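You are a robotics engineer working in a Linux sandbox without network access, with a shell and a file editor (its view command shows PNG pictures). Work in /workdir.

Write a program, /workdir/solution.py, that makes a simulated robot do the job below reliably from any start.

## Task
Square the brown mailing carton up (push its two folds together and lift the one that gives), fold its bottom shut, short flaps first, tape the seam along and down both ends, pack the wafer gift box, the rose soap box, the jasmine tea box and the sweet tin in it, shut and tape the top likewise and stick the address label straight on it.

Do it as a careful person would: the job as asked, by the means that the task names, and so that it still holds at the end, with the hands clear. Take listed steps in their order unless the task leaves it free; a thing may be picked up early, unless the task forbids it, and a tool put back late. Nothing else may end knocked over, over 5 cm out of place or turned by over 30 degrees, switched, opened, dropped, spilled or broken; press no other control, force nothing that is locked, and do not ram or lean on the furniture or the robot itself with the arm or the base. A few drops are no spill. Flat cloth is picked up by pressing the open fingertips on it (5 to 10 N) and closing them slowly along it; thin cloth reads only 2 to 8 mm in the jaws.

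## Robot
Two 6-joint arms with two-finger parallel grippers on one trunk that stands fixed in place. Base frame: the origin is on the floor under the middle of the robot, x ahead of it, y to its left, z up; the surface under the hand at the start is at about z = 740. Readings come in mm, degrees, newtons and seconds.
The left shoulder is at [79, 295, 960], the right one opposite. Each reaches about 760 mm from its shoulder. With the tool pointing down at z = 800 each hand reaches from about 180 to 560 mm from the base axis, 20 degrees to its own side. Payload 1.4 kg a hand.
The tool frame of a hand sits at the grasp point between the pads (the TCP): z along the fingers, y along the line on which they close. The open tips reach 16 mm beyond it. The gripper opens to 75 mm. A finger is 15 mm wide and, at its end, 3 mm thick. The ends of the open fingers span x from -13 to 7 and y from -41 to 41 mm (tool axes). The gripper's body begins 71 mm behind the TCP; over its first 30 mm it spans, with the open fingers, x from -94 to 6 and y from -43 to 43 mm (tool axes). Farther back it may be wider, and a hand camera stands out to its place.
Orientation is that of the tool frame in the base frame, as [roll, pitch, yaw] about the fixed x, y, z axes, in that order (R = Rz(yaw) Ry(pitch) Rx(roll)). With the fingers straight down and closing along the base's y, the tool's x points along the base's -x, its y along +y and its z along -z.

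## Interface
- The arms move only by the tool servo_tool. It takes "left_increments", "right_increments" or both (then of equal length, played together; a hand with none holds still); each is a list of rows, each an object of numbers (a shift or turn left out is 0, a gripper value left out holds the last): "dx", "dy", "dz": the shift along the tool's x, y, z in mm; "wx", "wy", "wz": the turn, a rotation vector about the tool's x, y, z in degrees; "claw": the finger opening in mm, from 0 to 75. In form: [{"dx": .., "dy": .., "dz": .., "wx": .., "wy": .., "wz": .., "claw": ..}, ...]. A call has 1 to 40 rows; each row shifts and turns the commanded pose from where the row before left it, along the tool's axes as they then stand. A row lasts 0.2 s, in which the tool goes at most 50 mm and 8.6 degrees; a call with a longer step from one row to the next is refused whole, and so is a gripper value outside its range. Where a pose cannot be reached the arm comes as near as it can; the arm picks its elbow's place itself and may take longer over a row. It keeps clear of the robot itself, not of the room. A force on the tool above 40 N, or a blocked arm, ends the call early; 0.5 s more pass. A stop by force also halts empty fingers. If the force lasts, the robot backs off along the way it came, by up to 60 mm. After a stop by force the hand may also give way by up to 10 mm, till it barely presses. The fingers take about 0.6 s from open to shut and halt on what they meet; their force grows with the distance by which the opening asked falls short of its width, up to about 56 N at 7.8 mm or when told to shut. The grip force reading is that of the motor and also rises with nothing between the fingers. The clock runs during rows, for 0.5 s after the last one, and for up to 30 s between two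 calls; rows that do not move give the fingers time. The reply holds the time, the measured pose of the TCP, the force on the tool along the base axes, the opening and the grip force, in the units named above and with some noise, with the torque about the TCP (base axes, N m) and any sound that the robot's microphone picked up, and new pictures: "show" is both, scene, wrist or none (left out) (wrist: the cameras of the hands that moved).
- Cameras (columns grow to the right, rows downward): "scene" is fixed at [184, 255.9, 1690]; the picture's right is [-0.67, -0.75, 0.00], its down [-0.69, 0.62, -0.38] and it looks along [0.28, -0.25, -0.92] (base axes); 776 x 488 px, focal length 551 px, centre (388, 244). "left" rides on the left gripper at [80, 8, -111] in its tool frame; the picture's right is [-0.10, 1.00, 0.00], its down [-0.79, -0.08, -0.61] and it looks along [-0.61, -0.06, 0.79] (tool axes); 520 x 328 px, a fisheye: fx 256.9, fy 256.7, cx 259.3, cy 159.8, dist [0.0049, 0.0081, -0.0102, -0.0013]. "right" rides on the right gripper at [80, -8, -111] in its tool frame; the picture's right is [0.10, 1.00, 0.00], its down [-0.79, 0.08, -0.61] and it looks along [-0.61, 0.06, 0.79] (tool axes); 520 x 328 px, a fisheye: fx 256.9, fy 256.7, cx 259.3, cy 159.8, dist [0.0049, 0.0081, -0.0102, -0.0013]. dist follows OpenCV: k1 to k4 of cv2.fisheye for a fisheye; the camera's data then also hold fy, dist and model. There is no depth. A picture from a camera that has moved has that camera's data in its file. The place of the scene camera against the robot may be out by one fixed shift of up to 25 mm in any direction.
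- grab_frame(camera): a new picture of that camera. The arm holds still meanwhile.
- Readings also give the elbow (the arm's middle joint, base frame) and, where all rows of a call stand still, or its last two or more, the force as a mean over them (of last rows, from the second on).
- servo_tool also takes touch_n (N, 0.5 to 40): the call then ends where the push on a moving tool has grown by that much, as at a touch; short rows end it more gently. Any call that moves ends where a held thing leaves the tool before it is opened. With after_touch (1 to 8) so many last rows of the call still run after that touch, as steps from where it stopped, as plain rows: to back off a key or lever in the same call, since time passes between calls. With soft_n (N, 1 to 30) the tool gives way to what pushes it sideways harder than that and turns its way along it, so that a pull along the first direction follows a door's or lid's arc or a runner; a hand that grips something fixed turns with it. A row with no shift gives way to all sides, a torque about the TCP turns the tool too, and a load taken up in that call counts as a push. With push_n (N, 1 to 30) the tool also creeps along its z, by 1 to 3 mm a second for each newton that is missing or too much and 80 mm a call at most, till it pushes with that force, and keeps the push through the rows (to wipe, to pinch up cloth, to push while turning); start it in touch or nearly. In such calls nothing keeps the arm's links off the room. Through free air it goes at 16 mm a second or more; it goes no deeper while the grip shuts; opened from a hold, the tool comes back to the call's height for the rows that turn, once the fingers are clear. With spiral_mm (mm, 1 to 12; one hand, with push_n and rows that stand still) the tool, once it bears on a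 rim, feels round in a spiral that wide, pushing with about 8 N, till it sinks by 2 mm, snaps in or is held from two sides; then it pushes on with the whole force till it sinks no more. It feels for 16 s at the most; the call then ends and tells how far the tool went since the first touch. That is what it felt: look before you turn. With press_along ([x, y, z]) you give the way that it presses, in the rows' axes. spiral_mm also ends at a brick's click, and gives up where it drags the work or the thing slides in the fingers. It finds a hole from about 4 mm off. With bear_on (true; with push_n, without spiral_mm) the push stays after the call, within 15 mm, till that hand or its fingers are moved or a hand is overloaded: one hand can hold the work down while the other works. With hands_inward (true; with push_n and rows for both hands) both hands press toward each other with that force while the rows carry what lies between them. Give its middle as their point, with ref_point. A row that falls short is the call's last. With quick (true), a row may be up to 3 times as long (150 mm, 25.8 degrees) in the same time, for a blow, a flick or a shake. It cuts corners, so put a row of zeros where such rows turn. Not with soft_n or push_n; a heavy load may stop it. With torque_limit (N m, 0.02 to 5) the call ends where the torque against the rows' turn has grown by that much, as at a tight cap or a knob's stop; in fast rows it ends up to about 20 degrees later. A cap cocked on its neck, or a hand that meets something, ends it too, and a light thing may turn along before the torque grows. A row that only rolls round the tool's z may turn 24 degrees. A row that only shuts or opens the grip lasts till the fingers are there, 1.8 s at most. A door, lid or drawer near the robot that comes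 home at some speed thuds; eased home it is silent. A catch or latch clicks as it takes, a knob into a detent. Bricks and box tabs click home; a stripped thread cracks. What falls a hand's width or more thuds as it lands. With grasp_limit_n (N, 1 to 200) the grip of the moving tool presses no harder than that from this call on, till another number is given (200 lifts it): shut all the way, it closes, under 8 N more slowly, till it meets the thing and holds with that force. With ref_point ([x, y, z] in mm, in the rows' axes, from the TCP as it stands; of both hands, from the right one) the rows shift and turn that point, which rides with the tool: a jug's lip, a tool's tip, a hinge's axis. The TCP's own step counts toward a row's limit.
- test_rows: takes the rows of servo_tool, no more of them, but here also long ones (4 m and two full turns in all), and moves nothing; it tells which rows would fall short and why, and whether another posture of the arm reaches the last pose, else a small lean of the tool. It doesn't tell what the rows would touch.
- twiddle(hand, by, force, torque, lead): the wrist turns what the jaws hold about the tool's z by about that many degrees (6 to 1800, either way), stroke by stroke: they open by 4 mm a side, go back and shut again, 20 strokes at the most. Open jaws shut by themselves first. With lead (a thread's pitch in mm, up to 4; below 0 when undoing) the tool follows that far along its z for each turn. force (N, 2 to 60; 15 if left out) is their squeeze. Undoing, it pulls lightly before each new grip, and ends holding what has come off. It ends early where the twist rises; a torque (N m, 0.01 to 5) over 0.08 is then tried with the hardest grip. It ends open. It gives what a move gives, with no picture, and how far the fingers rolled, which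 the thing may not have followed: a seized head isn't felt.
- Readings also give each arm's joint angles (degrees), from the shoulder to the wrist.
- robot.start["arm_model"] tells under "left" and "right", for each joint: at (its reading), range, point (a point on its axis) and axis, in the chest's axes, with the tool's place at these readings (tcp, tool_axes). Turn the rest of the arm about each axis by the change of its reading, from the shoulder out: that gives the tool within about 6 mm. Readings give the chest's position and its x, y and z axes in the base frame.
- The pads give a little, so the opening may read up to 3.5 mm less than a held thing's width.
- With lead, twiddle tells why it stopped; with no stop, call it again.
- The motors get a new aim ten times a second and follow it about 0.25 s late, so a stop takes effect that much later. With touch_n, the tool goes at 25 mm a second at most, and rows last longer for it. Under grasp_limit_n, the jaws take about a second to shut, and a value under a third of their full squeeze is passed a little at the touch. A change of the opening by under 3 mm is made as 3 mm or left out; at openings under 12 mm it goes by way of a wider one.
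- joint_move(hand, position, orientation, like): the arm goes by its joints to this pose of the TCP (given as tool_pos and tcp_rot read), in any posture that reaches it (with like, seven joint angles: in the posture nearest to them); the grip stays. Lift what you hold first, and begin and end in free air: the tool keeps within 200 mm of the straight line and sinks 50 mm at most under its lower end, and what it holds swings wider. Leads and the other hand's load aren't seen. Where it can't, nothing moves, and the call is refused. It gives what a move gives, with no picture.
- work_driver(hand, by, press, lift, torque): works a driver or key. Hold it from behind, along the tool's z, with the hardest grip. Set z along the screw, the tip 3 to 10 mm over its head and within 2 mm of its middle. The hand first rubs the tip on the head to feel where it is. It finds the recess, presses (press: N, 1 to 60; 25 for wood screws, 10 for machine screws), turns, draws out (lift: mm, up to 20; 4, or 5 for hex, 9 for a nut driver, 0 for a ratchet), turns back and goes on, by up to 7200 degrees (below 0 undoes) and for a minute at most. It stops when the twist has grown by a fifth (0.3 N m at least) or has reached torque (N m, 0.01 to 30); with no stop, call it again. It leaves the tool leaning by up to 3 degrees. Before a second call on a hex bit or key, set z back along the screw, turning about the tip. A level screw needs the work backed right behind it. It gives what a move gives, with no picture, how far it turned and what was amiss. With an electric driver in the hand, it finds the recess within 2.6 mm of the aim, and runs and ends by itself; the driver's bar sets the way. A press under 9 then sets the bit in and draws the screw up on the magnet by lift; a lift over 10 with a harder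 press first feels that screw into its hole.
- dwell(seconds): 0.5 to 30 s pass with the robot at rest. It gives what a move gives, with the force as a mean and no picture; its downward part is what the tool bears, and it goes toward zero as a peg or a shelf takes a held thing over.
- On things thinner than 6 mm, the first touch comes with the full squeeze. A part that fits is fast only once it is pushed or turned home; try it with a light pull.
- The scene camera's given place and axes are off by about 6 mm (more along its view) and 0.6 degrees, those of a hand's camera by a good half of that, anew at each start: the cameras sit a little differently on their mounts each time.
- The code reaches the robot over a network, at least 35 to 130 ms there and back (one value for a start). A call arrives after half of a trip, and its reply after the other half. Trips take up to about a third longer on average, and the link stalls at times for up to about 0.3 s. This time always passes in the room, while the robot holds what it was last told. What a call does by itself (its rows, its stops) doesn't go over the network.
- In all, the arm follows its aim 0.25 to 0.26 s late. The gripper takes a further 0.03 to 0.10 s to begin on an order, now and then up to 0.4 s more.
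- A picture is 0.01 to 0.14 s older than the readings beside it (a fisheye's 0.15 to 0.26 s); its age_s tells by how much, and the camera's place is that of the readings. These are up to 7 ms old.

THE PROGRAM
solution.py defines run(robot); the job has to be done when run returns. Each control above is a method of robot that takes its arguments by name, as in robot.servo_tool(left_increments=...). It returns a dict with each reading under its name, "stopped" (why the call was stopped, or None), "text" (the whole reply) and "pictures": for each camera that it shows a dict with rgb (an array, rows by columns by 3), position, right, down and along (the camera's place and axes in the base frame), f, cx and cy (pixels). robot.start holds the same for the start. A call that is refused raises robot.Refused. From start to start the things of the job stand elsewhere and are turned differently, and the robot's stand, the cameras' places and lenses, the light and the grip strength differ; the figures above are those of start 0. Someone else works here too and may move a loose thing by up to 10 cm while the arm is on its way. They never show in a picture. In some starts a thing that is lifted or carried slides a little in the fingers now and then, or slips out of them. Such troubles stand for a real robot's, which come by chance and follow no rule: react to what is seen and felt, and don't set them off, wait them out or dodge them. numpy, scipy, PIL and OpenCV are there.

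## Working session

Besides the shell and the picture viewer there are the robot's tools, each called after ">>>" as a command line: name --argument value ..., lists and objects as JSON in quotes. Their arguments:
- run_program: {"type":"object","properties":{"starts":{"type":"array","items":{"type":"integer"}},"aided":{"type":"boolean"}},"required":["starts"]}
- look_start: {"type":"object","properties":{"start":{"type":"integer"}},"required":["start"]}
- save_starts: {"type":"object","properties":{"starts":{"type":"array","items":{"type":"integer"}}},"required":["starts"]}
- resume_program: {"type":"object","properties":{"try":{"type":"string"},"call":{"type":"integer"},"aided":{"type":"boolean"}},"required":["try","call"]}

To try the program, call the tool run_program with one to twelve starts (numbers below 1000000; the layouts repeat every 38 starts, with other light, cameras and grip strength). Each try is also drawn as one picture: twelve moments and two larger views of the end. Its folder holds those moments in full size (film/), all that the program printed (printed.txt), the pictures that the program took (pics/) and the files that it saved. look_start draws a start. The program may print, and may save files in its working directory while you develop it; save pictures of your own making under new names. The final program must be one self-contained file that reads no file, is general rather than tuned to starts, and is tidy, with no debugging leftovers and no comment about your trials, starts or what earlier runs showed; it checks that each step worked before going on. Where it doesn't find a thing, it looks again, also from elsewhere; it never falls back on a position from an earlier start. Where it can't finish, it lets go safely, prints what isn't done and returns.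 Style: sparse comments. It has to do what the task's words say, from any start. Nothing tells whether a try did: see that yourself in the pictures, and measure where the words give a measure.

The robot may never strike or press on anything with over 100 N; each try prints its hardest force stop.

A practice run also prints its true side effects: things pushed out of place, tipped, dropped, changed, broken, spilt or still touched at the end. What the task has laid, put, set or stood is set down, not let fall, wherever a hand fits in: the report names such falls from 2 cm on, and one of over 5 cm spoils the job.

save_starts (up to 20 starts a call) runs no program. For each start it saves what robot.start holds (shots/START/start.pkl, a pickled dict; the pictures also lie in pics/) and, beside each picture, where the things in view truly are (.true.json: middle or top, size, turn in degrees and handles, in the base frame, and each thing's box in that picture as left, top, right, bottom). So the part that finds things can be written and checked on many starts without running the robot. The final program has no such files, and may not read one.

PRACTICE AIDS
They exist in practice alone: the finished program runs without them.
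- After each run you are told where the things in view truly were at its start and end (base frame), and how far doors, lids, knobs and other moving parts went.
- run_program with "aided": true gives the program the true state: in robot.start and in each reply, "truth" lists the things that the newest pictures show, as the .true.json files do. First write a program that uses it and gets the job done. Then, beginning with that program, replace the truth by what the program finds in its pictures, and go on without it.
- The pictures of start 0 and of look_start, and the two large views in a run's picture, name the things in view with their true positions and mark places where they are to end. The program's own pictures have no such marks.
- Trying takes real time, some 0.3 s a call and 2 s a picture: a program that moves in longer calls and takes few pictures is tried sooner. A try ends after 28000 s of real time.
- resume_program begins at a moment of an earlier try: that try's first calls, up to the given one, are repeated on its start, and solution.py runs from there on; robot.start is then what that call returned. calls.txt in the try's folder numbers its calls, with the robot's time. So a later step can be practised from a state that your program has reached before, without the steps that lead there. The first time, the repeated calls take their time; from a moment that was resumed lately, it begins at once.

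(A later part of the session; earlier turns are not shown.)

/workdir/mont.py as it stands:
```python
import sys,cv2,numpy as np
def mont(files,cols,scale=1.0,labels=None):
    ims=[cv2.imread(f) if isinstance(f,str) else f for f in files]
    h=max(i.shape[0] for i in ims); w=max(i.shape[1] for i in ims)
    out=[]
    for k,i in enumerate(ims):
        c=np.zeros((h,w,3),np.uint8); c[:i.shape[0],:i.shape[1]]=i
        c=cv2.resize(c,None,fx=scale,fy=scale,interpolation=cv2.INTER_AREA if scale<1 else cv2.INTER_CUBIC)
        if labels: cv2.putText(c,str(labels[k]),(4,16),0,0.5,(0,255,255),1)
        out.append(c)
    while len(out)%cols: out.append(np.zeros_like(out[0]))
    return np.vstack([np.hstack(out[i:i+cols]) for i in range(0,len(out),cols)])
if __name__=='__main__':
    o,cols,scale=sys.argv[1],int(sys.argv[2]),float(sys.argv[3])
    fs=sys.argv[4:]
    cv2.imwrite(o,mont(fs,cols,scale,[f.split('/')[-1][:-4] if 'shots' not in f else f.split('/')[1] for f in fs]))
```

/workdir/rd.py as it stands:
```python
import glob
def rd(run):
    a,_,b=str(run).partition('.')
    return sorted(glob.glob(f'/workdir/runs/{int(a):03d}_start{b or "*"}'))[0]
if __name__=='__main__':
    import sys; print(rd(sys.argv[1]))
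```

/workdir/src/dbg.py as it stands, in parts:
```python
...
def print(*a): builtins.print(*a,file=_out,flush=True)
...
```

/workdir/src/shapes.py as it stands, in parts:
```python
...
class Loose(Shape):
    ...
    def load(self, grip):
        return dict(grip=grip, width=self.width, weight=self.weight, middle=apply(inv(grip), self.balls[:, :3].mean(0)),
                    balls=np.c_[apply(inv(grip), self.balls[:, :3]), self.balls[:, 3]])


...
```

>>> run_program --starts '[0,6,18,1,27,35]' --aided true

```text
start 0: the program ran to its end; ended at 698 s after 419 calls; force stops 0; side effects: none; picture: runs/061_start0/film.png
truly, at the start (base frame, mm): wafer gift box middle [612.0, 263.0, 757.0], turned 159.0 degrees; brown mailing carton inside top [342.0, 15.0, 818.0], turned -107.0 degrees; rose soap box middle [601.0, -78.0, 755.0], turned -165.0 degrees; jasmine tea box middle [581.0, 135.0, 759.0], turned 31.0 degrees; sweet tin middle [616.0, 22.0, 757.0], turned 54.0 degrees; address label middle [376.0, 350.0, 815.0], turned -86.0 degrees; brown mailing carton back wall middle [340.0, -141.0, 751.0], turned to 178.0 degrees (shut 90.0, open 0.0); brown mailing carton back bottom flap middle [255.0, -115.0, 751.0], turned to 0.0 degrees (shut 90.0, open 0.0); label feeder middle [402.0, 352.0, 777.0], turned -86.0 degrees; brown mailing carton back top flap middle [425.0, -167.0, 751.0], turned to 0.0 degrees (shut 90.0, open 0.0); brown mailing carton front bottom flap middle [300.0, 28.0, 742.0], turned to 0.0 degrees (shut 90.0, open 0.0); brown mailing carton left wall middle [394.0, 31.0, 748.0], turned to 2.0 degrees (shut 90.0, open 0.0); brown mailing carton left bottom flap middle [312.0, 56.0, 748.0], turned to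 0.0 degrees (shut 90.0, open 0.0); brown mailing carton front top flap middle [470.0, -24.0, 742.0], turned to 0.0 degrees (shut 90.0, open 0.0); brown mailing carton left top flap middle [475.0, 6.0, 748.0], turned to 0.0 degrees (shut 90.0, open 0.0); red tape gun middle [500.0, -383.0, 769.0], turned 11.0 degrees
truly, at the end (base frame, mm): brown mailing carton middle [477.0, -15.0, 792.0], turned -61.0 degrees; wafer gift box middle [399.0, -117.0, 764.0], turned 120.0 degrees; brown mailing carton inside top [410.0, -52.0, 748.0], turned -61.0 degrees; rose soap box middle [354.0, -20.0, 762.0], turned -67.0 degrees; jasmine tea box middle [420.0, 15.0, 766.0], turned 118.0 degrees; sweet tin middle [616.0, 22.0, 757.0], turned 54.0 degrees; address label middle [376.0, 350.0, 815.0], turned -86.0 degrees; label feeder middle [402.0, 352.0, 777.0], turned -86.0 degrees; red tape gun middle [486.0, -361.0, 769.0], turned 43.0 degrees; brown mailing carton right top flap middle [463.0, -147.0, 877.0], turned to 0.5 degrees (shut 90.0, open 0.0); brown mailing carton back top flap middle [343.0, -94.0, 881.0], turned to -3.5 degrees (shut 90.0, open 0.0); brown mailing carton right wall middle [463.0, -147.0, 792.0], turned to 88.2 degrees (shut 90.0, open 0.0); brown mailing carton back wall middle [345.0, -93.0, 792.0], turned to 91.8 degrees (shut 90.0, open 0.0); brown mailing carton left top flap middle [359.0, 40.0, 877.0], turned to -0.0 degrees (shut 90.0, open 0.0); brown mailing carton right bottom flap middle [443.0, -115.0, 746.0], turned to 89.9 degrees (shut 90.0, open 0.0); brown mailing carton left wall middle [359.0, 40.0, 792.0], turned to 88.2 degrees (shut 90.0, open 0.0)
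truly, parts that move: brown mailing carton back wall turns from 90 (shut) to 0 (open) degrees: 178 at the start, 45 to 178 on the way, 91.8 at the end; brown mailing carton back bottom flap turns from 90 (shut) to 0 (open) degrees: 0 at the start, -18 to 90.3 on the way, 90.2 at the end; brown mailing carton back top flap turns from 90 (shut) to 0 (open) degrees: 0 at the start, -18.6 to 1.1 on the way, -3.5 at the end; brown mailing carton front bottom flap turns from 90 (shut) to 0 (open) degrees: 0 at the start, 0 to 90.3 on the way, 90.2 at the end; brown mailing carton left wall turns from 90 (shut) to 0 (open) degrees: 2 at the start, 2 to 135 on the way, 88.2 at the end; brown mailing carton left bottom flap turns from 90 (shut) to 0 (open) degrees: 0 at the start, -0.2 to 144.9 on the way, 89.9 at the end; brown mailing carton front top flap turns from 90 (shut) to 0 (open) degrees: 0 at the start, 0 to 2.7 on the way, 1.3 at the end; brown mailing carton left top flap turns from 90 (shut) to 0 (open) degrees: 0 at the start, 0 to 0 on the way, -0 at the end

start 6: the program ran to its end; ended at 606 s after 341 calls; force stops 0; side effects: none; picture: runs/061_start6/film.png
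truly, at the start (base frame, mm): brown mailing carton middle [457.0, 31.0, 742.0], turned -99.0 degrees; wafer gift box middle [629.0, 241.0, 757.0], turned 99.0 degrees; brown mailing carton inside top [413.0, 38.0, 818.0], turned -99.0 degrees; rose soap box middle [648.0, -42.0, 755.0], turned 106.0 degrees; jasmine tea box middle [652.0, 75.0, 759.0], turned -7.0 degrees; sweet tin middle [621.0, -165.0, 757.0], turned -126.0 degrees; address label middle [407.0, 268.0, 815.0], turned -96.0 degrees; red tape gun middle [514.0, -357.0, 769.0], turned 20.0 degrees; label feeder middle [433.0, 266.0, 777.0], turned -96.0 degrees; brown mailing carton right bottom flap middle [344.0, -133.0, 744.0], turned to -0.0 degrees (shut 90.0, open 0.0); brown mailing carton right wall middle [428.0, -147.0, 744.0], turned to 2.0 degrees (shut 90.0, open 0.0); brown mailing carton back bottom flap middle [345.0, -103.0, 751.0], turned to 0.0 degrees (shut 90.0, open 0.0); brown mailing carton back wall middle [433.0, -117.0, 751.0], turned to 178.0 degrees (shut 90.0, open 0.0)
truly, at the end (base frame, mm): brown mailing carton middle [350.0, -92.0, 792.0], turned 123.0 degrees; wafer gift box middle [415.0, 8.0, 764.0], turned -59.0 degrees; brown mailing carton inside top [415.0, -50.0, 748.0], turned 123.0 degrees; rose soap box middle [648.0, -42.0, 755.0], turned 106.0 degrees; jasmine tea box middle [652.0, 75.0, 759.0], turned -7.0 degrees; sweet tin middle [621.0, -165.0, 757.0], turned -126.0 degrees; address label middle [407.0, 268.0, 815.0], turned -96.0 degrees; label feeder middle [433.0, 266.0, 777.0], turned -96.0 degrees; red tape gun middle [456.0, -301.0, 769.0], turned 55.0 degrees; brown mailing carton front top flap middle [351.0, -92.0, 881.0], turned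 to 1.2 degrees (shut 90.0, open 0.0); brown mailing carton left top flap middle [472.0, -138.0, 877.0], turned to -0.0 degrees (shut 90.0, open 0.0); brown mailing carton left wall middle [472.0, -138.0, 792.0], turned to 88.3 degrees (shut 90.0, open 0.0); brown mailing carton right top flap middle [355.0, 41.0, 877.0], turned to -0.0 degrees (shut 90.0, open 0.0); brown mailing carton left bottom flap middle [450.0, -107.0, 746.0], turned to 90.0 degrees (shut 90.0, open 0.0); brown mailing carton front bottom flap middle [382.0, -71.0, 742.0], turned to 90.3 degrees (shut 90.0, open 0.0); brown mailing carton right wall middle [356.0, 41.0, 792.0], turned to 88.3 degrees (shut 90.0, open 0.0)
truly, parts that move: brown mailing carton right bottom flap turns from 90 (shut) to 0 (open) degrees: -0 at the start, -0.9 to 145.7 on the way, 90 at the end; brown mailing carton right wall turns from 90 (shut) to 0 (open) degrees: 2 at the start, 2 to 135 on the way, 88.3 at the end; brown mailing carton back bottom flap turns from 90 (shut) to 0 (open) degrees: 0 at the start, -19 to 90.3 on the way, 90.3 at the end; brown mailing carton back wall turns from 90 (shut) to 0 (open) degrees: 178 at the start, 45 to 178 on the way, 91.7 at the end; brown mailing carton left bottom flap turns from 90 (shut) to 0 (open) degrees: 0 at the start, -0.5 to 144.9 on the way, 90 at the end; brown mailing carton front bottom flap turns from 90 (shut) to 0 (open) degrees: 0 at the start, 0 to 90.3 on the way, 90.3 at the end; brown mailing carton left wall turns from 90 (shut) to 0 (open) degrees: 2 at the start, 2 to 135 on the way, 88.3 at the end; brown mailing carton back top flap turns from 90 (shut) to 0 (open) degrees: 0 at the start, -18.5 to 1.7 on the way, -3.5 at the end

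start 18: the program ran to its end; ended at 1383 s after 721 calls; force stops 1, the hardest at 43 N; side effects: none; picture: runs/061_start18/film.png
truly, at the start (base frame, mm): brown mailing carton middle [451.0, -43.0, 742.0], turned -88.0 degrees; wafer gift box middle [659.0, 250.0, 757.0], turned -124.0 degrees; brown mailing carton inside top [407.0, -44.0, 818.0], turned -88.0 degrees; rose soap box middle [683.0, -125.0, 755.0], turned 46.0 degrees; jasmine tea box middle [709.0, 78.0, 759.0], turned -91.0 degrees; sweet tin middle [655.0, -288.0, 757.0], turned 108.0 degrees; address label middle [442.0, 243.0, 815.0], turned -100.0 degrees; red tape gun middle [537.0, -476.0, 769.0], turned 2.0 degrees; label feeder middle [468.0, 239.0, 777.0], turned -100.0 degrees; brown mailing carton right bottom flap middle [371.0, -226.0, 744.0], turned to -0.0 degrees (shut 90.0, open 0.0); brown mailing carton back bottom flap middle [367.0, -196.0, 751.0], turned to 0.0 degrees (shut 90.0, open 0.0); brown mailing carton right wall middle [456.0, -223.0, 744.0], turned to 2.0 degrees (shut 90.0, open 0.0); brown mailing carton back wall middle [455.0, -193.0, 751.0], turned to 178.0 degrees (shut 90.0, open 0.0)
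truly, at the end (base frame, mm): brown mailing carton middle [502.0, -27.0, 792.0], turned -62.0 degrees; address label middle [442.0, 243.0, 815.0], turned -100.0 degrees; red tape gun middle [448.0, -418.0, 769.0], turned 48.0 degrees; brown mailing carton right wall middle [485.0, -159.0, 792.0], turned to 89.3 degrees (shut 90.0, open 0.0); label feeder middle [468.0, 239.0, 777.0], turned -100.0 degrees; brown mailing carton right top flap middle [467.0, -125.0, 839.0], turned to 90.0 degrees (shut 90.0, open 0.0); brown mailing carton right bottom flap middle [467.0, -125.0, 745.0], turned to 89.7 degrees (shut 90.0, open 0.0); brown mailing carton back wall middle [367.0, -102.0, 792.0], turned to 90.7 degrees (shut 90.0, open 0.0); brown mailing carton back top flap middle [401.0, -84.0, 843.0], turned to 90.3 degrees (shut 90.0, open 0.0); brown mailing carton front top flap middle [468.0, -45.0, 843.0], turned to 90.3 degrees (shut 90.0, open 0.0); brown mailing carton left wall middle [384.0, 30.0, 792.0], turned to 89.3 degrees (shut 90.0, open 0.0)
truly, parts that move: brown mailing carton right bottom flap turns from 90 (shut) to 0 (open) degrees: -0 at the start, -0 to 147.9 on the way, 89.7 at the end; brown mailing carton back bottom flap turns from 90 (shut) to 0 (open) degrees: 0 at the start, -18.5 to 90.3 on the way, 90 at the end; brown mailing carton right wall turns from 90 (shut) to 0 (open) degrees: 2 at the start, 2 to 135 on the way, 89.3 at the end; brown mailing carton back wall turns from 90 (shut) to 0 (open) degrees: 178 at the start, 45 to 178 on the way, 90.7 at the end; brown mailing carton front bottom flap turns from 90 (shut) to 0 (open) degrees: 0 at the start, 0 to 90.3 on the way, 90 at the end; brown mailing carton left bottom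 flap turns from 90 (shut) to 0 (open) degrees: 0 at the start, 0 to 144.5 on the way, 89.8 at the end; brown mailing carton left wall turns from 90 (shut) to 0 (open) degrees: 2 at the start, 2 to 135 on the way, 89.3 at the end; brown mailing carton back top flap turns from 90 (shut) to 0 (open) degrees: 0 at the start, -18.1 to 90.3 on the way, 90.3 at the end

start 1: the program ran to its end; ended at 1104 s after 643 calls; force stops 0; side effects: none; picture: runs/061_start1/film.png
truly, at the start (base frame, mm): wafer gift box middle [701.0, 30.0, 757.0], turned 104.0 degrees; brown mailing carton inside top [339.0, -12.0, 818.0], turned -111.0 degrees; rose soap box middle [573.0, -183.0, 755.0], turned 32.0 degrees; jasmine tea box middle [590.0, -70.0, 759.0], turned -159.0 degrees; sweet tin middle [511.0, -354.0, 757.0], turned 105.0 degrees; address label middle [353.0, 199.0, 815.0], turned -104.0 degrees; label feeder middle [378.0, 193.0, 777.0], turned -104.0 degrees; brown mailing carton left bottom flap middle [313.0, 31.0, 748.0], turned to 0.0 degrees (shut 90.0, open 0.0); brown mailing carton front bottom flap middle [298.0, 4.0, 742.0], turned to 0.0 degrees (shut 90.0, open 0.0); brown mailing carton left wall middle [392.0, 0.0, 748.0], turned to 2.0 degrees (shut 90.0, open 0.0); brown mailing carton back wall middle [327.0, -168.0, 751.0], turned to 178.0 degrees (shut 90.0, open 0.0); brown mailing carton back bottom flap middle [244.0, -136.0, 751.0], turned to 0.0 degrees (shut 90.0, open 0.0); brown mailing carton back top flap middle [409.0, -200.0, 751.0], turned to 0.0 degrees (shut 90.0, open 0.0); brown mailing carton left top flap middle [471.0, -31.0, 748.0], turned to 0.0 degrees (shut 90.0, open 0.0); brown mailing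 carton front top flap middle [464.0, -60.0, 742.0], turned to 0.0 degrees (shut 90.0, open 0.0)
truly, at the end (base frame, mm): brown mailing carton middle [332.0, -67.0, 792.0], turned 104.0 degrees; address label middle [386.0, -58.0, 845.0], turned -166.0 degrees; red tape gun middle [371.0, -561.0, 769.0], turned 0.0 degrees; label feeder middle [378.0, 193.0, 777.0], turned -104.0 degrees; brown mailing carton left wall middle [433.0, -152.0, 792.0], turned to 90.3 degrees (shut 90.0, open 0.0); brown mailing carton left top flap middle [424.0, -115.0, 839.0], turned to 90.0 degrees (shut 90.0, open 0.0); brown mailing carton front top flap middle [369.0, -58.0, 843.0], turned to 90.3 degrees (shut 90.0, open 0.0); brown mailing carton right wall middle [380.0, 55.0, 792.0], turned to 90.3 degrees (shut 90.0, open 0.0); brown mailing carton right top flap middle [389.0, 18.0, 839.0], turned to 90.0 degrees (shut 90.0, open 0.0); brown mailing carton back top flap middle [444.0, -39.0, 843.0], turned to 90.2 degrees (shut 90.0, open 0.0)
truly, parts that move: brown mailing carton left bottom flap turns from 90 (shut) to 0 (open) degrees: 0 at the start, 0 to 144.8 on the way, 89.7 at the end; brown mailing carton front bottom flap turns from 90 (shut) to 0 (open) degrees: 0 at the start, 0 to 90.3 on the way, 90 at the end; brown mailing carton left wall turns from 90 (shut) to 0 (open) degrees: 2 at the start, 2 to 135 on the way, 90.3 at the end; brown mailing carton back wall turns from 90 (shut) to 0 (open) degrees: 178 at the start, 45 to 178 on the way, 89.7 at the end; brown mailing carton back bottom flap turns from 90 (shut) to 0 (open) degrees: 0 at the start, -16.1 to 90.3 on the way, 90 at the end; brown mailing carton back top flap turns from 90 (shut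) to 0 (open) degrees: 0 at the start, -18.2 to 90.3 on the way, 90.2 at the end; brown mailing carton left top flap turns from 90 (shut) to 0 (open) degrees: 0 at the start, 0 to 134.3 on the way, 90 at the end; brown mailing carton front top flap turns from 90 (shut) to 0 (open) degrees: 0 at the start, 0 to 90.3 on the way, 90.3 at the end

start 27: the program ran to its end; ended at 482 s after 272 calls; force stops 0; side effects: none; picture: runs/061_start27/film.png
truly, at the start (base frame, mm): brown mailing carton middle [393.0, -112.0, 742.0], turned -87.0 degrees; wafer gift box middle [608.0, 229.0, 757.0], turned 62.0 degrees; brown mailing carton inside top [349.0, -114.0, 818.0], turned -87.0 degrees; rose soap box middle [608.0, -177.0, 755.0], turned 175.0 degrees; jasmine tea box middle [591.0, -55.0, 759.0], turned -50.0 degrees; sweet tin middle [630.0, -274.0, 757.0], turned 178.0 degrees; address label middle [343.0, 267.0, 815.0], turned -98.0 degrees; brown mailing carton back bottom flap middle [312.0, -266.0, 751.0], turned to 0.0 degrees (shut 90.0, open 0.0); brown mailing carton back wall middle [401.0, -262.0, 751.0], turned to 178.0 degrees (shut 90.0, open 0.0); brown mailing carton front bottom flap middle [305.0, -117.0, 742.0], turned to 0.0 degrees (shut 90.0, open 0.0); brown mailing carton left bottom flap middle [307.0, -86.0, 748.0], turned to 0.0 degrees (shut 90.0, open 0.0); label feeder middle [368.0, 263.0, 777.0], turned -98.0 degrees; brown mailing carton back top flap middle [489.0, -258.0, 751.0], turned to 0.0 degrees (shut 90.0, open 0.0); brown mailing carton left wall middle [392.0, -82.0, 748.0], turned to 2.0 degrees (shut 90.0, open 0.0); brown mailing carton front top flap middle [482.0, -108.0, 742.0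], turned to 0.0 degrees (shut 90.0, open 0.0); brown mailing carton left top flap middle [477.0, -78.0, 748.0], turned to 0.0 degrees (shut 90.0, open 0.0)
truly, at the end (base frame, mm): brown mailing carton middle [346.0, -100.0, 792.0], turned 123.0 degrees; wafer gift box middle [404.0, -6.0, 764.0], turned -58.0 degrees; brown mailing carton inside top [411.0, -59.0, 748.0], turned 123.0 degrees; rose soap box middle [608.0, -177.0, 755.0], turned 175.0 degrees; jasmine tea box middle [591.0, -55.0, 759.0], turned -50.0 degrees; sweet tin middle [630.0, -274.0, 757.0], turned 178.0 degrees; address label middle [343.0, 267.0, 815.0], turned -98.0 degrees; label feeder middle [368.0, 263.0, 777.0], turned -98.0 degrees; red tape gun middle [438.0, -448.0, 769.0], turned 32.0 degrees; brown mailing carton front top flap middle [346.0, -100.0, 881.0], turned to 1.2 degrees (shut 90.0, open 0.0); brown mailing carton left top flap middle [466.0, -146.0, 877.0], turned to 1.4 degrees (shut 90.0, open 0.0); brown mailing carton left wall middle [467.0, -147.0, 792.0], turned to 87.9 degrees (shut 90.0, open 0.0); brown mailing carton right top flap middle [352.0, 33.0, 877.0], turned to 0.1 degrees (shut 90.0, open 0.0); yellow t-shirt middle [580.0, 628.0, 762.0], its own corners (two of the hem, then the upper outer ends) [[530.0, 605.0, 743.0], [584.0, 634.0, 742.0], [613.0, 566.0, 741.0], [537.0, 743.0, 741.0]], the middle of its top edge [626.0, 663.0, 742.0], 22% lying open; brown mailing carton left bottom flap middle [445.0, -115.0, 746.0], turned to 90.0 degrees (shut 90.0, open 0.0); brown mailing carton front bottom flap middle [378.0, -80.0, 742.0], turned to 90.3 degrees (shut 90.0, open 0.0)
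truly, parts that move: brown mailing carton back bottom flap turns from 90 (shut) to 0 (open) degrees: 0 at the start, -17.7 to 90.3 on the way, 90.3 at the end; brown mailing carton back wall turns from 90 (shut) to 0 (open) degrees: 178 at the start, 45 to 178 on the way, 92.1 at the end; brown mailing carton front bottom flap turns from 90 (shut) to 0 (open) degrees: 0 at the start, 0 to 90.3 on the way, 90.3 at the end; brown mailing carton left bottom flap turns from 90 (shut) to 0 (open) degrees: 0 at the start, 0 to 145.6 on the way, 90 at the end; brown mailing carton back top flap turns from 90 (shut) to 0 (open) degrees: 0 at the start, -17.8 to 1.4 on the way, -3.5 at the end; brown mailing carton left wall turns from 90 (shut) to 0 (open) degrees: 2 at the start, 2 to 135 on the way, 87.9 at the end; brown mailing carton front top flap turns from 90 (shut) to 0 (open) degrees: 0 at the start, -0.8 to 2.7 on the way, 1.2 at the end; brown mailing carton left top flap turns from 90 (shut) to 0 (open) degrees: 0 at the start, 0 to 4.7 on the way, 1.4 at the end

start 35: the program ran to its end; ended at 1233 s after 647 calls; force stops 0; side effects: none; picture: runs/061_start35/film.png
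truly, at the start (base frame, mm): wafer gift box middle [528.0, 251.0, 757.0], turned 78.0 degrees; brown mailing carton inside top [383.0, 0.0, 818.0], turned -94.0 degrees; rose soap box middle [658.0, -63.0, 755.0], turned 145.0 degrees; jasmine tea box middle [656.0, 37.0, 759.0], turned -59.0 degrees; sweet tin middle [623.0, -199.0, 757.0], turned 97.0 degrees; address label middle [377.0, 256.0, 815.0], turned -94.0 degrees; brown mailing carton back bottom flap middle [328.0, -146.0, 751.0], turned to 0.0 degrees (shut 90.0, open 0.0); brown mailing carton back wall middle [416.0, -153.0, 751.0], turned to 178.0 degrees (shut 90.0, open 0.0); brown mailing carton front bottom flap middle [339.0, 3.0, 742.0], turned to 0.0 degrees (shut 90.0, open 0.0); brown mailing carton left bottom flap middle [345.0, 33.0, 748.0], turned to 0.0 degrees (shut 90.0, open 0.0); brown mailing carton left wall middle [430.0, 27.0, 748.0], turned to 2.0 degrees (shut 90.0, open 0.0); label feeder middle [403.0, 254.0, 777.0], turned -94.0 degrees; brown mailing carton back top flap middle [505.0, -160.0, 751.0], turned to 0.0 degrees (shut 90.0, open 0.0); brown mailing carton front top flap middle [516.0, -10.0, 742.0], turned to 0.0 degrees (shut 90.0, open 0.0); brown mailing carton left top flap middle [515.0, 20.0, 748.0], turned to 0.0 degrees (shut 90.0, open 0.0); red tape gun middle [411.0, -414.0, 769.0], turned 6.0 degrees
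truly, at the end (base frame, mm): brown mailing carton middle [338.0, -67.0, 792.0], turned 105.0 degrees; address label middle [389.0, -53.0, 845.0], turned -164.0 degrees; red tape gun middle [410.0, -416.0, 769.0], turned 15.0 degrees; label feeder middle [403.0, 254.0, 777.0], turned -94.0 degrees; brown mailing carton left wall middle [440.0, -148.0, 792.0], turned to 89.2 degrees (shut 90.0, open 0.0); brown mailing carton left top flap middle [430.0, -112.0, 839.0], turned to 90.0 degrees (shut 90.0, open 0.0); brown mailing carton front top flap middle [375.0, -57.0, 843.0], turned to 90.3 degrees (shut 90.0, open 0.0); brown mailing carton right wall middle [383.0, 58.0, 792.0], turned to 89.2 degrees (shut 90.0, open 0.0); brown mailing carton back top flap middle [449.0, -34.0, 843.0], turned to 90.2 degrees (shut 90.0, open 0.0); brown mailing carton right top flap middle [394.0, 21.0, 839.0], turned to 90.0 degrees (shut 90.0, open 0.0)
truly, parts that move: brown mailing carton back bottom flap turns from 90 (shut) to 0 (open) degrees: 0 at the start, -18.7 to 90.3 on the way, 90 at the end; brown mailing carton back wall turns from 90 (shut) to 0 (open) degrees: 178 at the start, 45 to 178 on the way, 90.8 at the end; brown mailing carton front bottom flap turns from 90 (shut) to 0 (open) degrees: 0 at the start, 0 to 90.3 on the way, 90 at the end; brown mailing carton left bottom flap turns from 90 (shut) to 0 (open) degrees: 0 at the start, 0 to 145.4 on the way, 89.7 at the end; brown mailing carton left wall turns from 90 (shut) to 0 (open) degrees: 2 at the start, 2 to 135 on the way, 89.2 at the end; brown mailing carton back top flap turns from 90 (shut) to 0 (open) degrees: 0 at the start, -18 to 90.3 on the way, 90.2 at the end; brown mailing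 carton front top flap turns from 90 (shut) to 0 (open) degrees: 0 at the start, -0.2 to 90.3 on the way, 90.3 at the end; brown mailing carton left top flap turns from 90 (shut) to 0 (open) degrees: 0 at the start, -0.5 to 134.3 on the way, 90 at the end
```

```bash
cd /workdir; cat > tr.sh <<'EOF'
for d in runs/$1_start*; do echo "## $d: $(grep -c '^=== .* done' $d/out.txt) steps, $(grep '^=== end' $d/out.txt)"; grep -E "TROUBLE|Error|Traceback" $d/out.txt | cut -c1-${2:-170}; done
EOF
sh tr.sh 061
```

```text
## runs/061_start0: 10 steps, === end at call 419 (no readings)
=== TROUBLE in pack: the right hand cannot reach its place [inside/travel] at call 397 (no readings)
=== TROUBLE in pack: the right hand cannot reach its place [inside/travel] at call 405 (no readings)
=== TROUBLE in pack: the right hand cannot reach its place [inside/travel] at call 412 (no readings)
=== TROUBLE in pack: the right hand cannot reach its place [inside/travel] at call 419 (no readings)
## runs/061_start1: 16 steps, === end at call 643
=== TROUBLE in seal: the gun slipped out of the fingers [tack/travel] at call 448
## runs/061_start18: 12 steps, === end at call 721
=== TROUBLE in seal: stopped in row 18 (left hand): the force on the tool passed its limit at 43 N (the readings are from after the stop); the commanded pose is now the m
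=== TROUBLE in seal: stopped in row 7 (right hand): the held thing left the tool; the commanded pose is now the measured one [fold_long] at call 467
=== TROUBLE in seal: the tape did not take [tack] at call 544
TROUBLE: too many rounds
## runs/061_start27: 7 steps, === end at call 272 (no readings)
=== TROUBLE in pack: the right hand cannot reach its place [inside/travel] at call 248 (no readings)
=== TROUBLE in pack: the right hand cannot reach its place [inside/travel] at call 256 (no readings)
=== TROUBLE in pack: the right hand cannot reach its place [inside/travel] at call 264 (no readings)
=== TROUBLE in pack: the right hand cannot reach its place [inside/travel] at call 272 (no readings)
## runs/061_start35: 16 steps, === end at call 647
=== TROUBLE in seal: the tape did not take [tack] at call 428
=== TROUBLE in seal: the tape did not take [tack] at call 468
## runs/061_start6: 7 steps, === end at call 341 (no readings)
=== TROUBLE in seal: the tape did not take [tack] at call 131
=== TROUBLE in pack: the right hand cannot reach its place [inside/travel] at call 327 (no readings)
=== TROUBLE in pack: the right hand cannot reach its place [inside/travel] at call 334 (no readings)
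=== TROUBLE in pack: the right hand cannot reach its place [inside/travel] at call 341 (no readings)
```

```bash
cd /workdir && python3 - <<'EOF'
from PIL import Image
im=Image.open('runs/061_start35/film.png'); print(im.size)
EOF
ls runs/061_start35/film runs/061_start35 | head -40; cat crop.py; cat o.sh t.sh
```

```text
(1280, 1000)
runs/061_start35:
calls.txt
film
film.png
log.pkl
out.txt
pics
printed.txt
solution.py

runs/061_start35/film:
00_0s.png
01_144s.png
02_410s.png
03_537s.png
04_676s.png
05_767s.png
06_901s.png
07_1075s.png
08_1152s.png
09_1179s.png
10_1211s.png
11_1233s.png
import sys,glob,cv2
from mont import mont
# crop.py run cols scale name[:x0,y0,x1,y1]...
from rd import rd
d=rd(sys.argv[1])
ims=[];L=[];box=None
for a in sys.argv[4:]:
    n,_,b=a.partition(':')
    if b: box=[int(x) for x in b.split(',')]
    for f in sorted(glob.glob(d+'/pics/*'+n+'*.png')):
        i=cv2.imread(f)
        if box: i=i[box[1]:box[3],box[0]:box[2]]
        ims.append(i);L.append(f.split('/')[-1][:-4])
m=mont(ims,int(sys.argv[2]),float(sys.argv[3]),L); print(m.shape); cv2.imwrite('v/a.png',m)
cat $(python3 /workdir/rd.py $1)/out.txt | grep -v "TEXT \['taken'\]" | sed 's/<module>.//; s/np.float64//g' | cut -c1-${2:-190}
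sh /workdir/o.sh $1 ${3:-150} | grep -v '^  File\|^    [~a-zA-SU-Z^]\|^       *[~^]\|^Traceback\|^      gun' | sed 's/ \(rose\|wafer\|jasmine\|sweet\) [a-z]* *\[[^;]*;//g' | tail -${2:-12}
```

View /workdir/runs/061_start35/film.png

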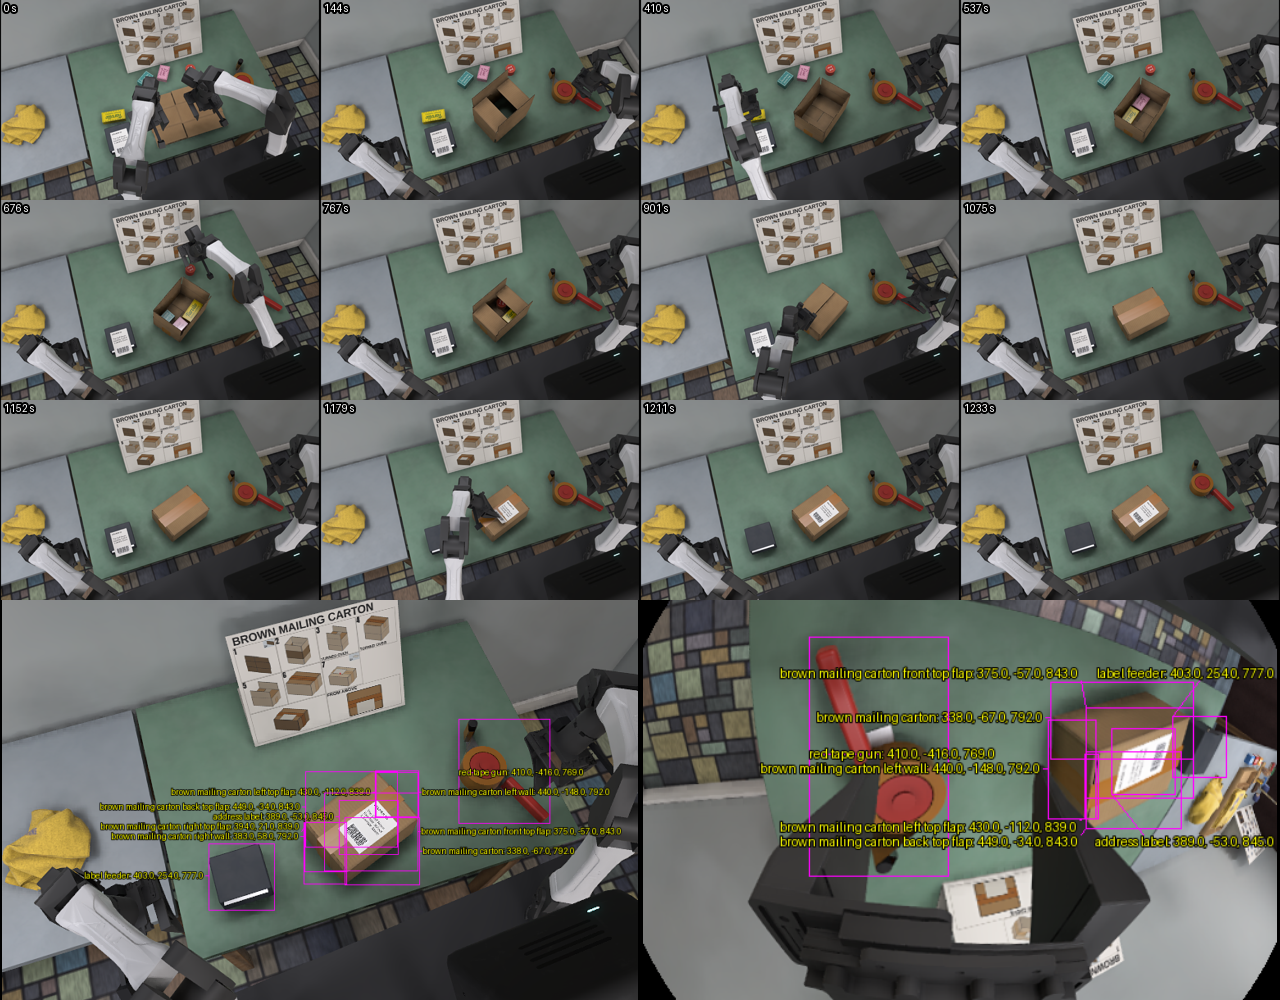

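```bash
cd /workdir && grep -hE "inside |^   at " runs/061_start*/out.txt | grep -v '^    T' | cut -c1-120; cat runs/061_start35/printed.txt | head
```

```text
   at [28.2 38.9 53.6] for [23.  39.1 49.1]
   inside wafer gift box scene 59
   at [ 26.3 -41.5  49.2] for [ 24.6 -43.5  45.3]
   inside rose soap box scene 178
   at [27.6 42.5 59.1] for [21.6 41.7 52.7]
   inside jasmine tea box scene 3
   inside jasmine tea box scene 2
   inside jasmine tea box scene 3
   inside jasmine tea box scene 3
   at [24.6 41.4 53.9] for [23.  39.1 49.1]
   inside wafer gift box scene 153
   at [ 23.9 -40.   46.9] for [ 24.6 -43.5  45.3]
   inside rose soap box scene 170
   at [28.9 42.3 64.9] for [21.6 41.7 52.7]
   inside jasmine tea box scene 48
   at [ 27.9 -41.1  57.9] for [ 22.7 -43.5  49.9]
   inside sweet tin scene 139
   at [26.3 39.6 51.9] for [23.  39.1 49.1]
   inside wafer gift box scene 40
   at [ 27.1 -39.2  46.4] for [ 24.6 -43.5  45.3]
   inside rose soap box scene 158
   at [27.8 46.4 58. ] for [21.6 41.7 52.7]
   inside jasmine tea box scene 35
   at [ 31.9 -37.1  59.9] for [ 22.7 -43.5  49.9]
   inside sweet tin scene 79
   at [25.1 37.4 54. ] for [23.  39.1 49.1]
   inside wafer gift box scene 1
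   inside wafer gift box scene 1
   inside wafer gift box scene 1
   inside wafer gift box scene 3
   at [24.7 36.8 54.9] for [23.  39.1 49.1]
   inside wafer gift box scene 47
   at [ 24.6 -42.5  49.6] for [ 24.6 -43.5  45.3]
   inside rose soap box scene 176
   at [23.1 40.7 59.8] for [21.6 41.7 52.7]
   inside jasmine tea box scene 28
   at [ 22.7 -44.4  55.7] for [ 22.7 -43.5  49.9]
   inside sweet tin scene 132
   at [22.9 38.9 49.9] for [23.  39.1 49.1]
   inside wafer gift box scene 0
   inside wafer gift box scene 0
   inside wafer gift box scene 0
```

```bash
cd /workdir && cat > s.sh <<'EOF'
# s.sh RUN.START from to [width]
sh /workdir/o.sh $1 ${4:-150} | awk -v a=$2 -v b=$3 '/^#[0-9]/{n=substr($1,2)+0} n>=a&&n<=b' | sed 's/ \(rose\|wafer\|jasmine\|sweet\) [a-z]* *\[[^;]*;\?//g'
EOF
sh s.sh 61.35 398 428 140 | grep -v "park/\|pick/\|^   [a-z]* [a-z]* [a-z]* \[("
```

```text
#400 fold_long/travel l t 772.6 [461  42 968] e [ 3 -3 11] F [2.3 0.1 0.8] op 50.1
#401 seal/fold_long l t 773.9 [460  40 923] e [ 2 -4 12] F [-0.5  0.7  1. ] op 50.1
#402 fold_long/grip l t 775.1 [459  40 922] e [ 1 -5 11] F [0.3 0.  0.7] op 2.5
#403 fold_long/travel r t 777.6 [374 -60 958] e [-2  5  2] F [ 1.3  1.2 -0.5] op 75.0
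#404 seal/fold_long r t 779.2 [372 -61 852] e [2 7 8] F [-0.1  0.3  2.1] op 75.0
#405 seal/fold_long l t 781.7 [416  23 914] e [ 13 -22  46] F [ 1.7 -0.7  4.4] op 2.5
#406 seal/fold_long r t 783.2 [376 -62 956] e [ 1  3 -1] F [-0.1 -0.6 -2.3] op 75.0
#407 fold_long/travel r t 786.5 [335 -76 956] e [-1  5 -1] F [1.6 1.1 0.7] op 50.1
#408 seal/fold_long r t 787.7 [336 -76 913] e [0 4 1] F [-1.  -0.3  2. ] op 50.1
#409 seal/fold_long r t 789.0 [344 -72 914] e [-4  4 -1] F [-2.4  0.5  0. ] op 30.2
#410 seal/fold_long l t 793.3 [399  20 919] e [ 3 -7 53] F [-4.5 16.6 26.9] op 10.1
#410 seal/fold_long r t 793.3 [351 -66 877] e [-22  15  45] F [-7.9 -8.1 24.4] op 31.1
    T bbf=90 btf=23 bw=91 fbf=90 ftf=36 ltf=86 lw=88 rbf=89 rtf=85 rw=88
#412 seal/fold_long l t 796.4 [392  10 882] e [ 52 -34  67] F [ 4.8 -0.9  4.6] op 30.8
#413 seal/fold_long l t 802.0 [385  14 864] e [ 48 -49  65] F [-0.1 -0.2 11.8] op 42.0
#414 seal/fold_long r t 804.3 [ 414 -128  928] e [-5  7  3] F [-4.1  0.8  0.3] op 30.0
    T bbf=90 btf=8 bw=90 fbf=90 ftf=90 ltf=90 lw=89 rbf=89 rtf=90 rw=89
    T bbf=90 btf=8 bw=90 fbf=90 ftf=90 ltf=90 lw=89 rbf=89 rtf=90 rw=89
    T bbf=90 btf=8 bw=90 fbf=90 ftf=90 ltf=90 lw=89 rbf=89 rtf=90 rw=89
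   gun [(153, 0.78, 39, 0)] [ 375 -422] 31 []
#419 take_gun/pick r t 813.8 [ 336 -464  811] e [-6  4 -1] F [-0.6  1.   0.3] op 56.0
#423 take_gun/pick r t 818.9 [ 337 -463  828] e [-5  4 -2] F [ 0.8  1.7 -4.1] op 21.8
#424 tack/travel r t 824.8 [ 452 -162 1098] e [-1  1  3] F [-1.7  0.1 -7.8] op 21.8
      gun [ -0.4 -99.1 164.2] a 88 side -0 twist -1 
#425 tack/roll r t 828.3 [ 440 -156 1031] e [10 17 36] F [-0.2  1.  -0.3] op 21.8
      gun [-28.7 -84.2  98.6] a 90 side 5 twist 1 
#426 tack/roll r t 830.8 [ 415  -99 1020] e [ 8  9 23] F [-1.5 -2.1 -3.7] op 21.8
      gun [-37.5 -29.8  86.6] a 88 side 6 twist 1 
#427 cut/roll r t 833.0 [ 467 -207 1147] e [-3  3  7] F [-0.8  0.9 -6.7] op 21.8
      gun [  1.4 -92.3 228.2] a 105 side -1 twist -0 
#428 cut/roll r t 834.3 [ 487 -264 1146] e [-3  2  5] F [-3.4  1.9 -6.6] op 21.8
      gun [   0.1 -152.1  227.9] a 105 side -1 twist -0 
=== TROUBLE in seal: the tape did not take [tack] at call 428
```

```bash
cd /workdir && for s in 0 1 6 18 27 35; do echo "## $s"; sh o.sh 61.$s 130 | grep -A1 -E "^#[0-9]+ seal/fold_long r" | grep -B1 "^    T" | grep -v '^--' | sed 's/ \(rose\|wafer\|jasmine\|sweet\) [a-z]* *\[[^;]*;\?//g' | paste - - | sed -E 's/seal.fold_long r t [0-9.]+ \[[^]]*\]//; s/op [0-9.]+\s+T//' | cut -c1-150; done; sh o.sh 61.18 | grep "^===" | tail -14 | cut -c1-100
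```

```text
## 0
#107  e [ 7 21 36] F [-0.2 -0.3  8.2]  bbf=61 bw=91 fbf=90 ftf=0 lbf=90 ltf=0 lw=88 rbf=90 rw=88 c inside [409 -52 911] -70.0 ; ros
#111  e [-1  0  3] F [-4.   0.4 -2.5]  bbf=90 bw=91 fbf=90 ftf=2 lbf=90 ltf=0 lw=88 rbf=90 rw=88 c inside [406 -52 911] -70.0 ; ros
## 1
#97  e [ 1 19 36] F [ 0.2 -0.2  8.8]  bbf=60 bw=89 fbf=90 ftf=2 lbf=90 ltf=1 lw=90 rbf=90 rw=90 c inside [400 -51 911] -70.0 ; ros
#101  e [-3 -1  1] F [-2.9  1.1 -1.8]  bbf=90 btf=0 bw=89 fbf=90 lbf=90 ltf=1 lw=90 rbf=90 rw=90 c inside [398 -52 911] -70.0 ; ros
#434  e [11 24 49] F [ 1.2 -0.2  9.4]  btf=69 bw=89 fbf=90 ftf=60 ltf=88 lw=90 rtf=88 rw=90
#438  e [-6 -1  2] F [-4.2 -0.2 -0.5]  btf=85 bw=89 fbf=90 ftf=80 ltf=89 lw=90 rtf=89 rw=90
## 6
#114  e [ 2 22 40] F [-1.6  0.5  7.4]  bbf=61 bw=91 fbf=90 ftf=0 lbf=89 ltf=0 lw=88 rbf=89 rw=88 c inside [408 -46 911] -70.0 ; rose
#118  e [-5  1  6] F [-4.9  0.  -3.1]  bbf=90 bw=91 fbf=90 ftf=2 lbf=90 ltf=0 lw=88 rbf=90 rw=88 c inside [406 -47 911] -70.0 ; rose
## 18
#96  e [ 6 20 35] F [0.6 0.7 8.4]  bbf=61 bw=91 fbf=90 ftf=2 lbf=90 ltf=0 lw=88 rbf=90 rw=88 c inside [429 -47 911] -70.0 ; ro
#100  e [-3  1  0] F [-2.9  0.8 -0.4]  bbf=90 bw=91 fbf=90 ftf=3 lbf=90 ltf=0 lw=88 rbf=90 rw=88 c inside [427 -48 911] -70.0 ; ro
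#463  e [-18  11  46] F [-3.5 -7.7 21.1]  bbf=90 btf=32 bw=90 fbf=90 ftf=35 ltf=86 lw=89 rtf=86 rw=89 c inside [450 -25 758] -63.0 ; j
#526  e [ 4 19 32] F [1.5 0.4 7.8]  btf=90 bw=90 ftf=62 ltf=89 lw=89 rtf=89 rw=89
#530  e [-3  3  0] F [-1.6  0.6 -1.3]  btf=90 bw=90 fbf=90 ftf=85 ltf=90 lw=89 rtf=90 rw=89
## 27
#97  e [ 2 21 39] F [0.5 0.1 8.1]  bbf=60 bw=92 fbf=90 ftf=0 lbf=90 ltf=1 lw=88 rbf=90 rw=88 c inside [407 -49 911] -72.0 ; rose
#101  e [-6  0  3] F [-1.8  1.3 -1.1]  bbf=90 bw=92 fbf=90 ftf=1 lbf=90 ltf=1 lw=88 rbf=90 rw=88 c inside [405 -50 911] -72.0 ; rose
## 35
#86  e [ 8 23 31] F [ 0.3 -0.9  9. ]  bbf=61 bw=91 fbf=90 ftf=0 lbf=90 ltf=1 lw=88 rbf=90 rw=88 c inside [407 -46 911] -70.0 ; rose
#90  e [-1  5 -2] F [-3.8  1.2 -1.5]  bbf=90 bw=91 fbf=90 ftf=1 lbf=90 ltf=1 lw=88 rbf=90 rw=88 c inside [406 -47 911] -70.0 ; rose
#410  e [-22  15  45] F [-7.9 -8.1 24.4]  bbf=90 btf=23 bw=91 fbf=90 ftf=36 ltf=86 lw=88 rbf=89 rtf=85 rw=88
#414  e [-5  7  3] F [-4.1  0.8  0.3]  bbf=90 btf=8 bw=90 fbf=90 ftf=90 ltf=90 lw=89 rbf=89 rtf=90 rw=89
#451  e [ 6 23 29] F [ 0.8 -0.6  9. ]  btf=90 bw=90 fbf=90 ftf=61 ltf=90 lw=89 rtf=90 rw=89
#455  e [-4  6 -2] F [-1.9  0.  -0.3]  btf=90 bw=90 ftf=85 ltf=89 lw=89 rtf=89 rw=89
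=== 11 pack ['sweet tin'] done at call 416 (no readings)
=== 12 seal ['top'] round at call 425
=== TROUBLE in seal: stopped in row 18 (left hand): the force on the tool passed its limit at 43 N (
=== 12 seal ['top'] round at call 449
=== TROUBLE in seal: stopped in row 7 (right hand): the held thing left the tool; the commanded pose
=== 12 seal ['top'] round at call 476
=== TROUBLE in seal: the tape did not take [tack] at call 544
=== 12 seal ['top'] round at call 557
=== 12 seal ['top'] round at call 597
=== 12 seal ['top'] round at call 628
=== 12 seal ['top'] round at call 659
=== 12 seal ['top'] round at call 690
=== 12 seal ['top'] round at call 721
=== end at call 721
```

```bash
cd /workdir && for s in 0 1 6 18 27 35; do echo "## $s"; sh o.sh 61.$s 150 | grep -A2 -E "^#[0-9]+ (tack/roll)" | grep -v '^--' | awk '/^#/{printf "\n%s F%s", $1, substr($0,index($0," F ")+2,18)} /gun/{printf " %s",$0} /TEXT/{printf " %s",$0}' | grep -v "^$" | tr -s ' ' | cut -c1-150 | grep "gun\|TEXT"; done
```

```text
## 0
#122 F [-0.8 -1.4 1.3] TEXT ['heard: rip'] gun [ -6.7 -95.9 188.2] a 88 side 1 twist -0 
#123 F [ 1. -0.6 3.4] TEXT ['heard: rip, rip'] gun [ -4.7 -24.9 188.6] a 88 side 1 twist 0 
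## 1
#112 F [ 0.4 -0.5 4.6] TEXT ['heard: rip'] gun [ -3.1 -96.4 193.5] a 88 side -0 twist -0 
#113 F [-0.4 -1.2 1.8] TEXT ['heard: rip, rip'] gun [ -1.7 -27.9 193.8] a 89 side -0 twist 0 
#496 F [ 0.4 -0.8 4.6] TEXT ['heard: rip'] gun [ -7.4 -93.8 113.8] a 88 side 1 twist -0 
#497 F [ 1.5 -0.7 2.3] TEXT ['heard: rip, rip'] gun [ -6.5 -22.5 113.9] a 89 side 1 twist 1 
## 6
#129 F [-1.7 -0.7 1.2] TEXT ['heard: rip'] gun [ -2.5 -92.7 189.8] a 89 side 0 twist 0 
#130 F [-0.4 -1.1 0.7] gun [ -3.9 -21.5 189.6] a 89 side 0 twist 1 
#162 F [ 1.4 -0.2 4.7] TEXT ['heard: rip'] gun [ -7.8 -94.7 189.2] a 89 side 1 twist 0 
#163 F [ 2.4 -1.1 3.9] TEXT ['heard: rip, rip'] gun [ -4.7 -23.4 189. ] a 89 side 1 twist 1 
## 18
#111 F [ 0.8 -0.6 4.6] TEXT ['heard: rip'] gun [ -2.8 -95.6 190.4] a 88 side 1 twist 0 
#112 F [-2.4 -2.9 1.4] TEXT ['heard: rip, rip'] gun [ -4.6 -23. 190.7] a 89 side 0 twist 1 
#541 F [-1.4 -1.1 7.6] gun [ -1.6 -96. 121.3] a 88 side 0 twist -0 
#542 F [2.2 0.7 3.5] op gun [ 5.1 -22.9 121.4] a 89 side -1 twist 0 
#575 F [ 0.3 -0.1 4.3] TEXT ['heard: rip'] gun [ -3.8 -94.3 117.5] a 88 side 0 twist -0 
#576 F [ 2. -0.4 3.4] TEXT ['heard: rip, rip'] gun [ 0.2 -24. 117.8] a 89 side 0 twist 1 
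## 27
#111 F [-2.6 -1.3 2.4] TEXT ['heard: rip'] gun [ -3.1 -96.1 192.3] a 88 side 0 twist -0 
#112 F [ 0. -1.5 1.3] TEXT ['heard: rip, rip'] gun [ -2.4 -24.4 192.6] a 89 side -0 twist 0 
## 35
#100 F [-0.4 -0.1 4.3] TEXT ['heard: rip'] gun [ -3.7 -95.2 191.9] a 88 side 1 twist -0 
#101 F [-0.4 -1.5 1.3] TEXT ['heard: rip, rip'] gun [ -1.9 -26.7 192. ] a 89 side 0 twist 0 
#425 F [-0.2 1. -0.3] gun [-28.7 -84.2 98.6] a 90 side 5 twist 1 
#426 F [-1.5 -2.1 -3.7] gun [-37.5 -29.8 86.6] a 88 side 6 twist 1 
#465 F [-0.5 -0.5 4.4] gun [ 5.4 -95.9 124.1] a 88 side -1 twist -0 
#466 F [-0.2 -0.5 3.4] gun [ 5.5 -24.2 123.9] a 89 side -1 twist 0 
#498 F [-1.5 -1. 2.8] TEXT ['heard: rip'] gun [ -4.2 -93.8 117.9] a 88 side 1 twist 0 
#499 F [2.7 0.4 5.3] op TEXT ['heard: rip, rip'] gun [ -0.6 -23.8 118.3] a 89 side 0 twist 1 
```

```bash
cd /workdir && sh s.sh 61.35 441 456 120 | grep -v "^    T\|park"; sh s.sh 61.35 86 90 120 | grep -v "^    T\|park"; cat > cp.py <<'EOF'
# cp.py RUN cols scale call:cam[:x0,y0,x1,y1] ... pictures by CALL number (nearest at or after)
import sys,pickle,cv2
from mont import mont
from rd import rd
ims=[];N=[];logs={}
run=sys.argv[1]; box=None
for a in sys.argv[4:]:
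    if ':' not in a: run=a; continue
    if run not in logs: logs[run]=pickle.load(open(rd(run)+'/log.pkl','rb'))
    L=logs[run]; n,cam,*b=a.split(':'); n=int(n); cam=dict(s='scene',l='left',r='right')[cam[0]]
    if b: box=[int(x) for x in b[0].split(',')] if b[0] else None
    while not(L[n] and cam in (L[n].get('pictures') or {})): n+=1
    i=L[n]['pictures'][cam]['rgb'][...,::-1].copy()
    if box: i=i[box[1]:box[3],box[0]:box[2]]
    ims.append(i.copy()); N.append('%s %d%s'%(run,n,cam[0]))
m=mont(ims,int(sys.argv[2]),float(sys.argv[3]),N); print(m.shape); cv2.imwrite('v/a.png',m)
EOF
python3 cp.py 61.35 4 1.5 411:s:260,160,460,360 415:s 452:s 456:s
```

```text
#445 fold_long/travel l t 868.4 [383  50 924] e [-4 -7 17] F [ 0.7  0.2 -1. ] op 49.8
#446 seal/fold_long l t 869.7 [413  22 908] e [-5 -7 16] F [-0.4  1.8  1.2] op 49.8
#447 fold_long/grip l t 870.9 [412  21 907] e [-5 -8 16] F [-0.3  0.5  0.7] op 2.5
#448 fold_long/travel r t 875.0 [351 -82 953] e [ 1  5 -4] F [-2.2 -0.9 -0.9] op 49.8
#449 seal/fold_long r t 876.3 [352 -82 910] e [ 2  6 -1] F [-0.1  0.4  1.2] op 49.8
#450 seal/fold_long r t 877.5 [361 -77 912] e [-1  5 -3] F [-1.1 -0.8 -0.8] op 29.7
#451 seal/fold_long l t 881.8 [399  16 891] e [ -4 -10  28] F [-2.2  0.   3.7] op 2.5
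#451 seal/fold_long r t 881.8 [394 -60 861] e [ 6 23 29] F [ 0.8 -0.6  9. ] op 29.7
#453 seal/fold_long l t 884.4 [394  17 871] e [ 49 -24  65] F [3.9 0.7 3.4] op 31.1
#454 seal/fold_long l t 890.1 [396  21 865] e [ 61 -40  80] F [-3.4  4.8 16.1] op 42.3
#455 seal/fold_long r t 892.4 [ 433 -129  923] e [-4  6 -2] F [-1.9  0.  -0.3] op 29.7
#86 seal/fold_long l t 170.6 [391  18 966] e [ -5 -10  28] F [-0.4 -0.7  4.7] op 2.5
#86 seal/fold_long r t 170.6 [382 -56 936] e [ 8 23 31] F [ 0.3 -0.9  9. ] op 29.7
#88 seal/fold_long l t 173.2 [380  11 950] e [ 37 -32  63] F [0.9 1.3 5.6] op 31.9
#89 seal/fold_long l t 178.8 [379  16 940] e [ 39 -45  70] F [-0.  -0.1 12.1] op 42.0
#90 seal/fold_long r t 181.3 [ 415 -129  998] e [-1  5 -2] F [-3.8  1.2 -1.5] op 29.7
(300, 1200, 3)
```

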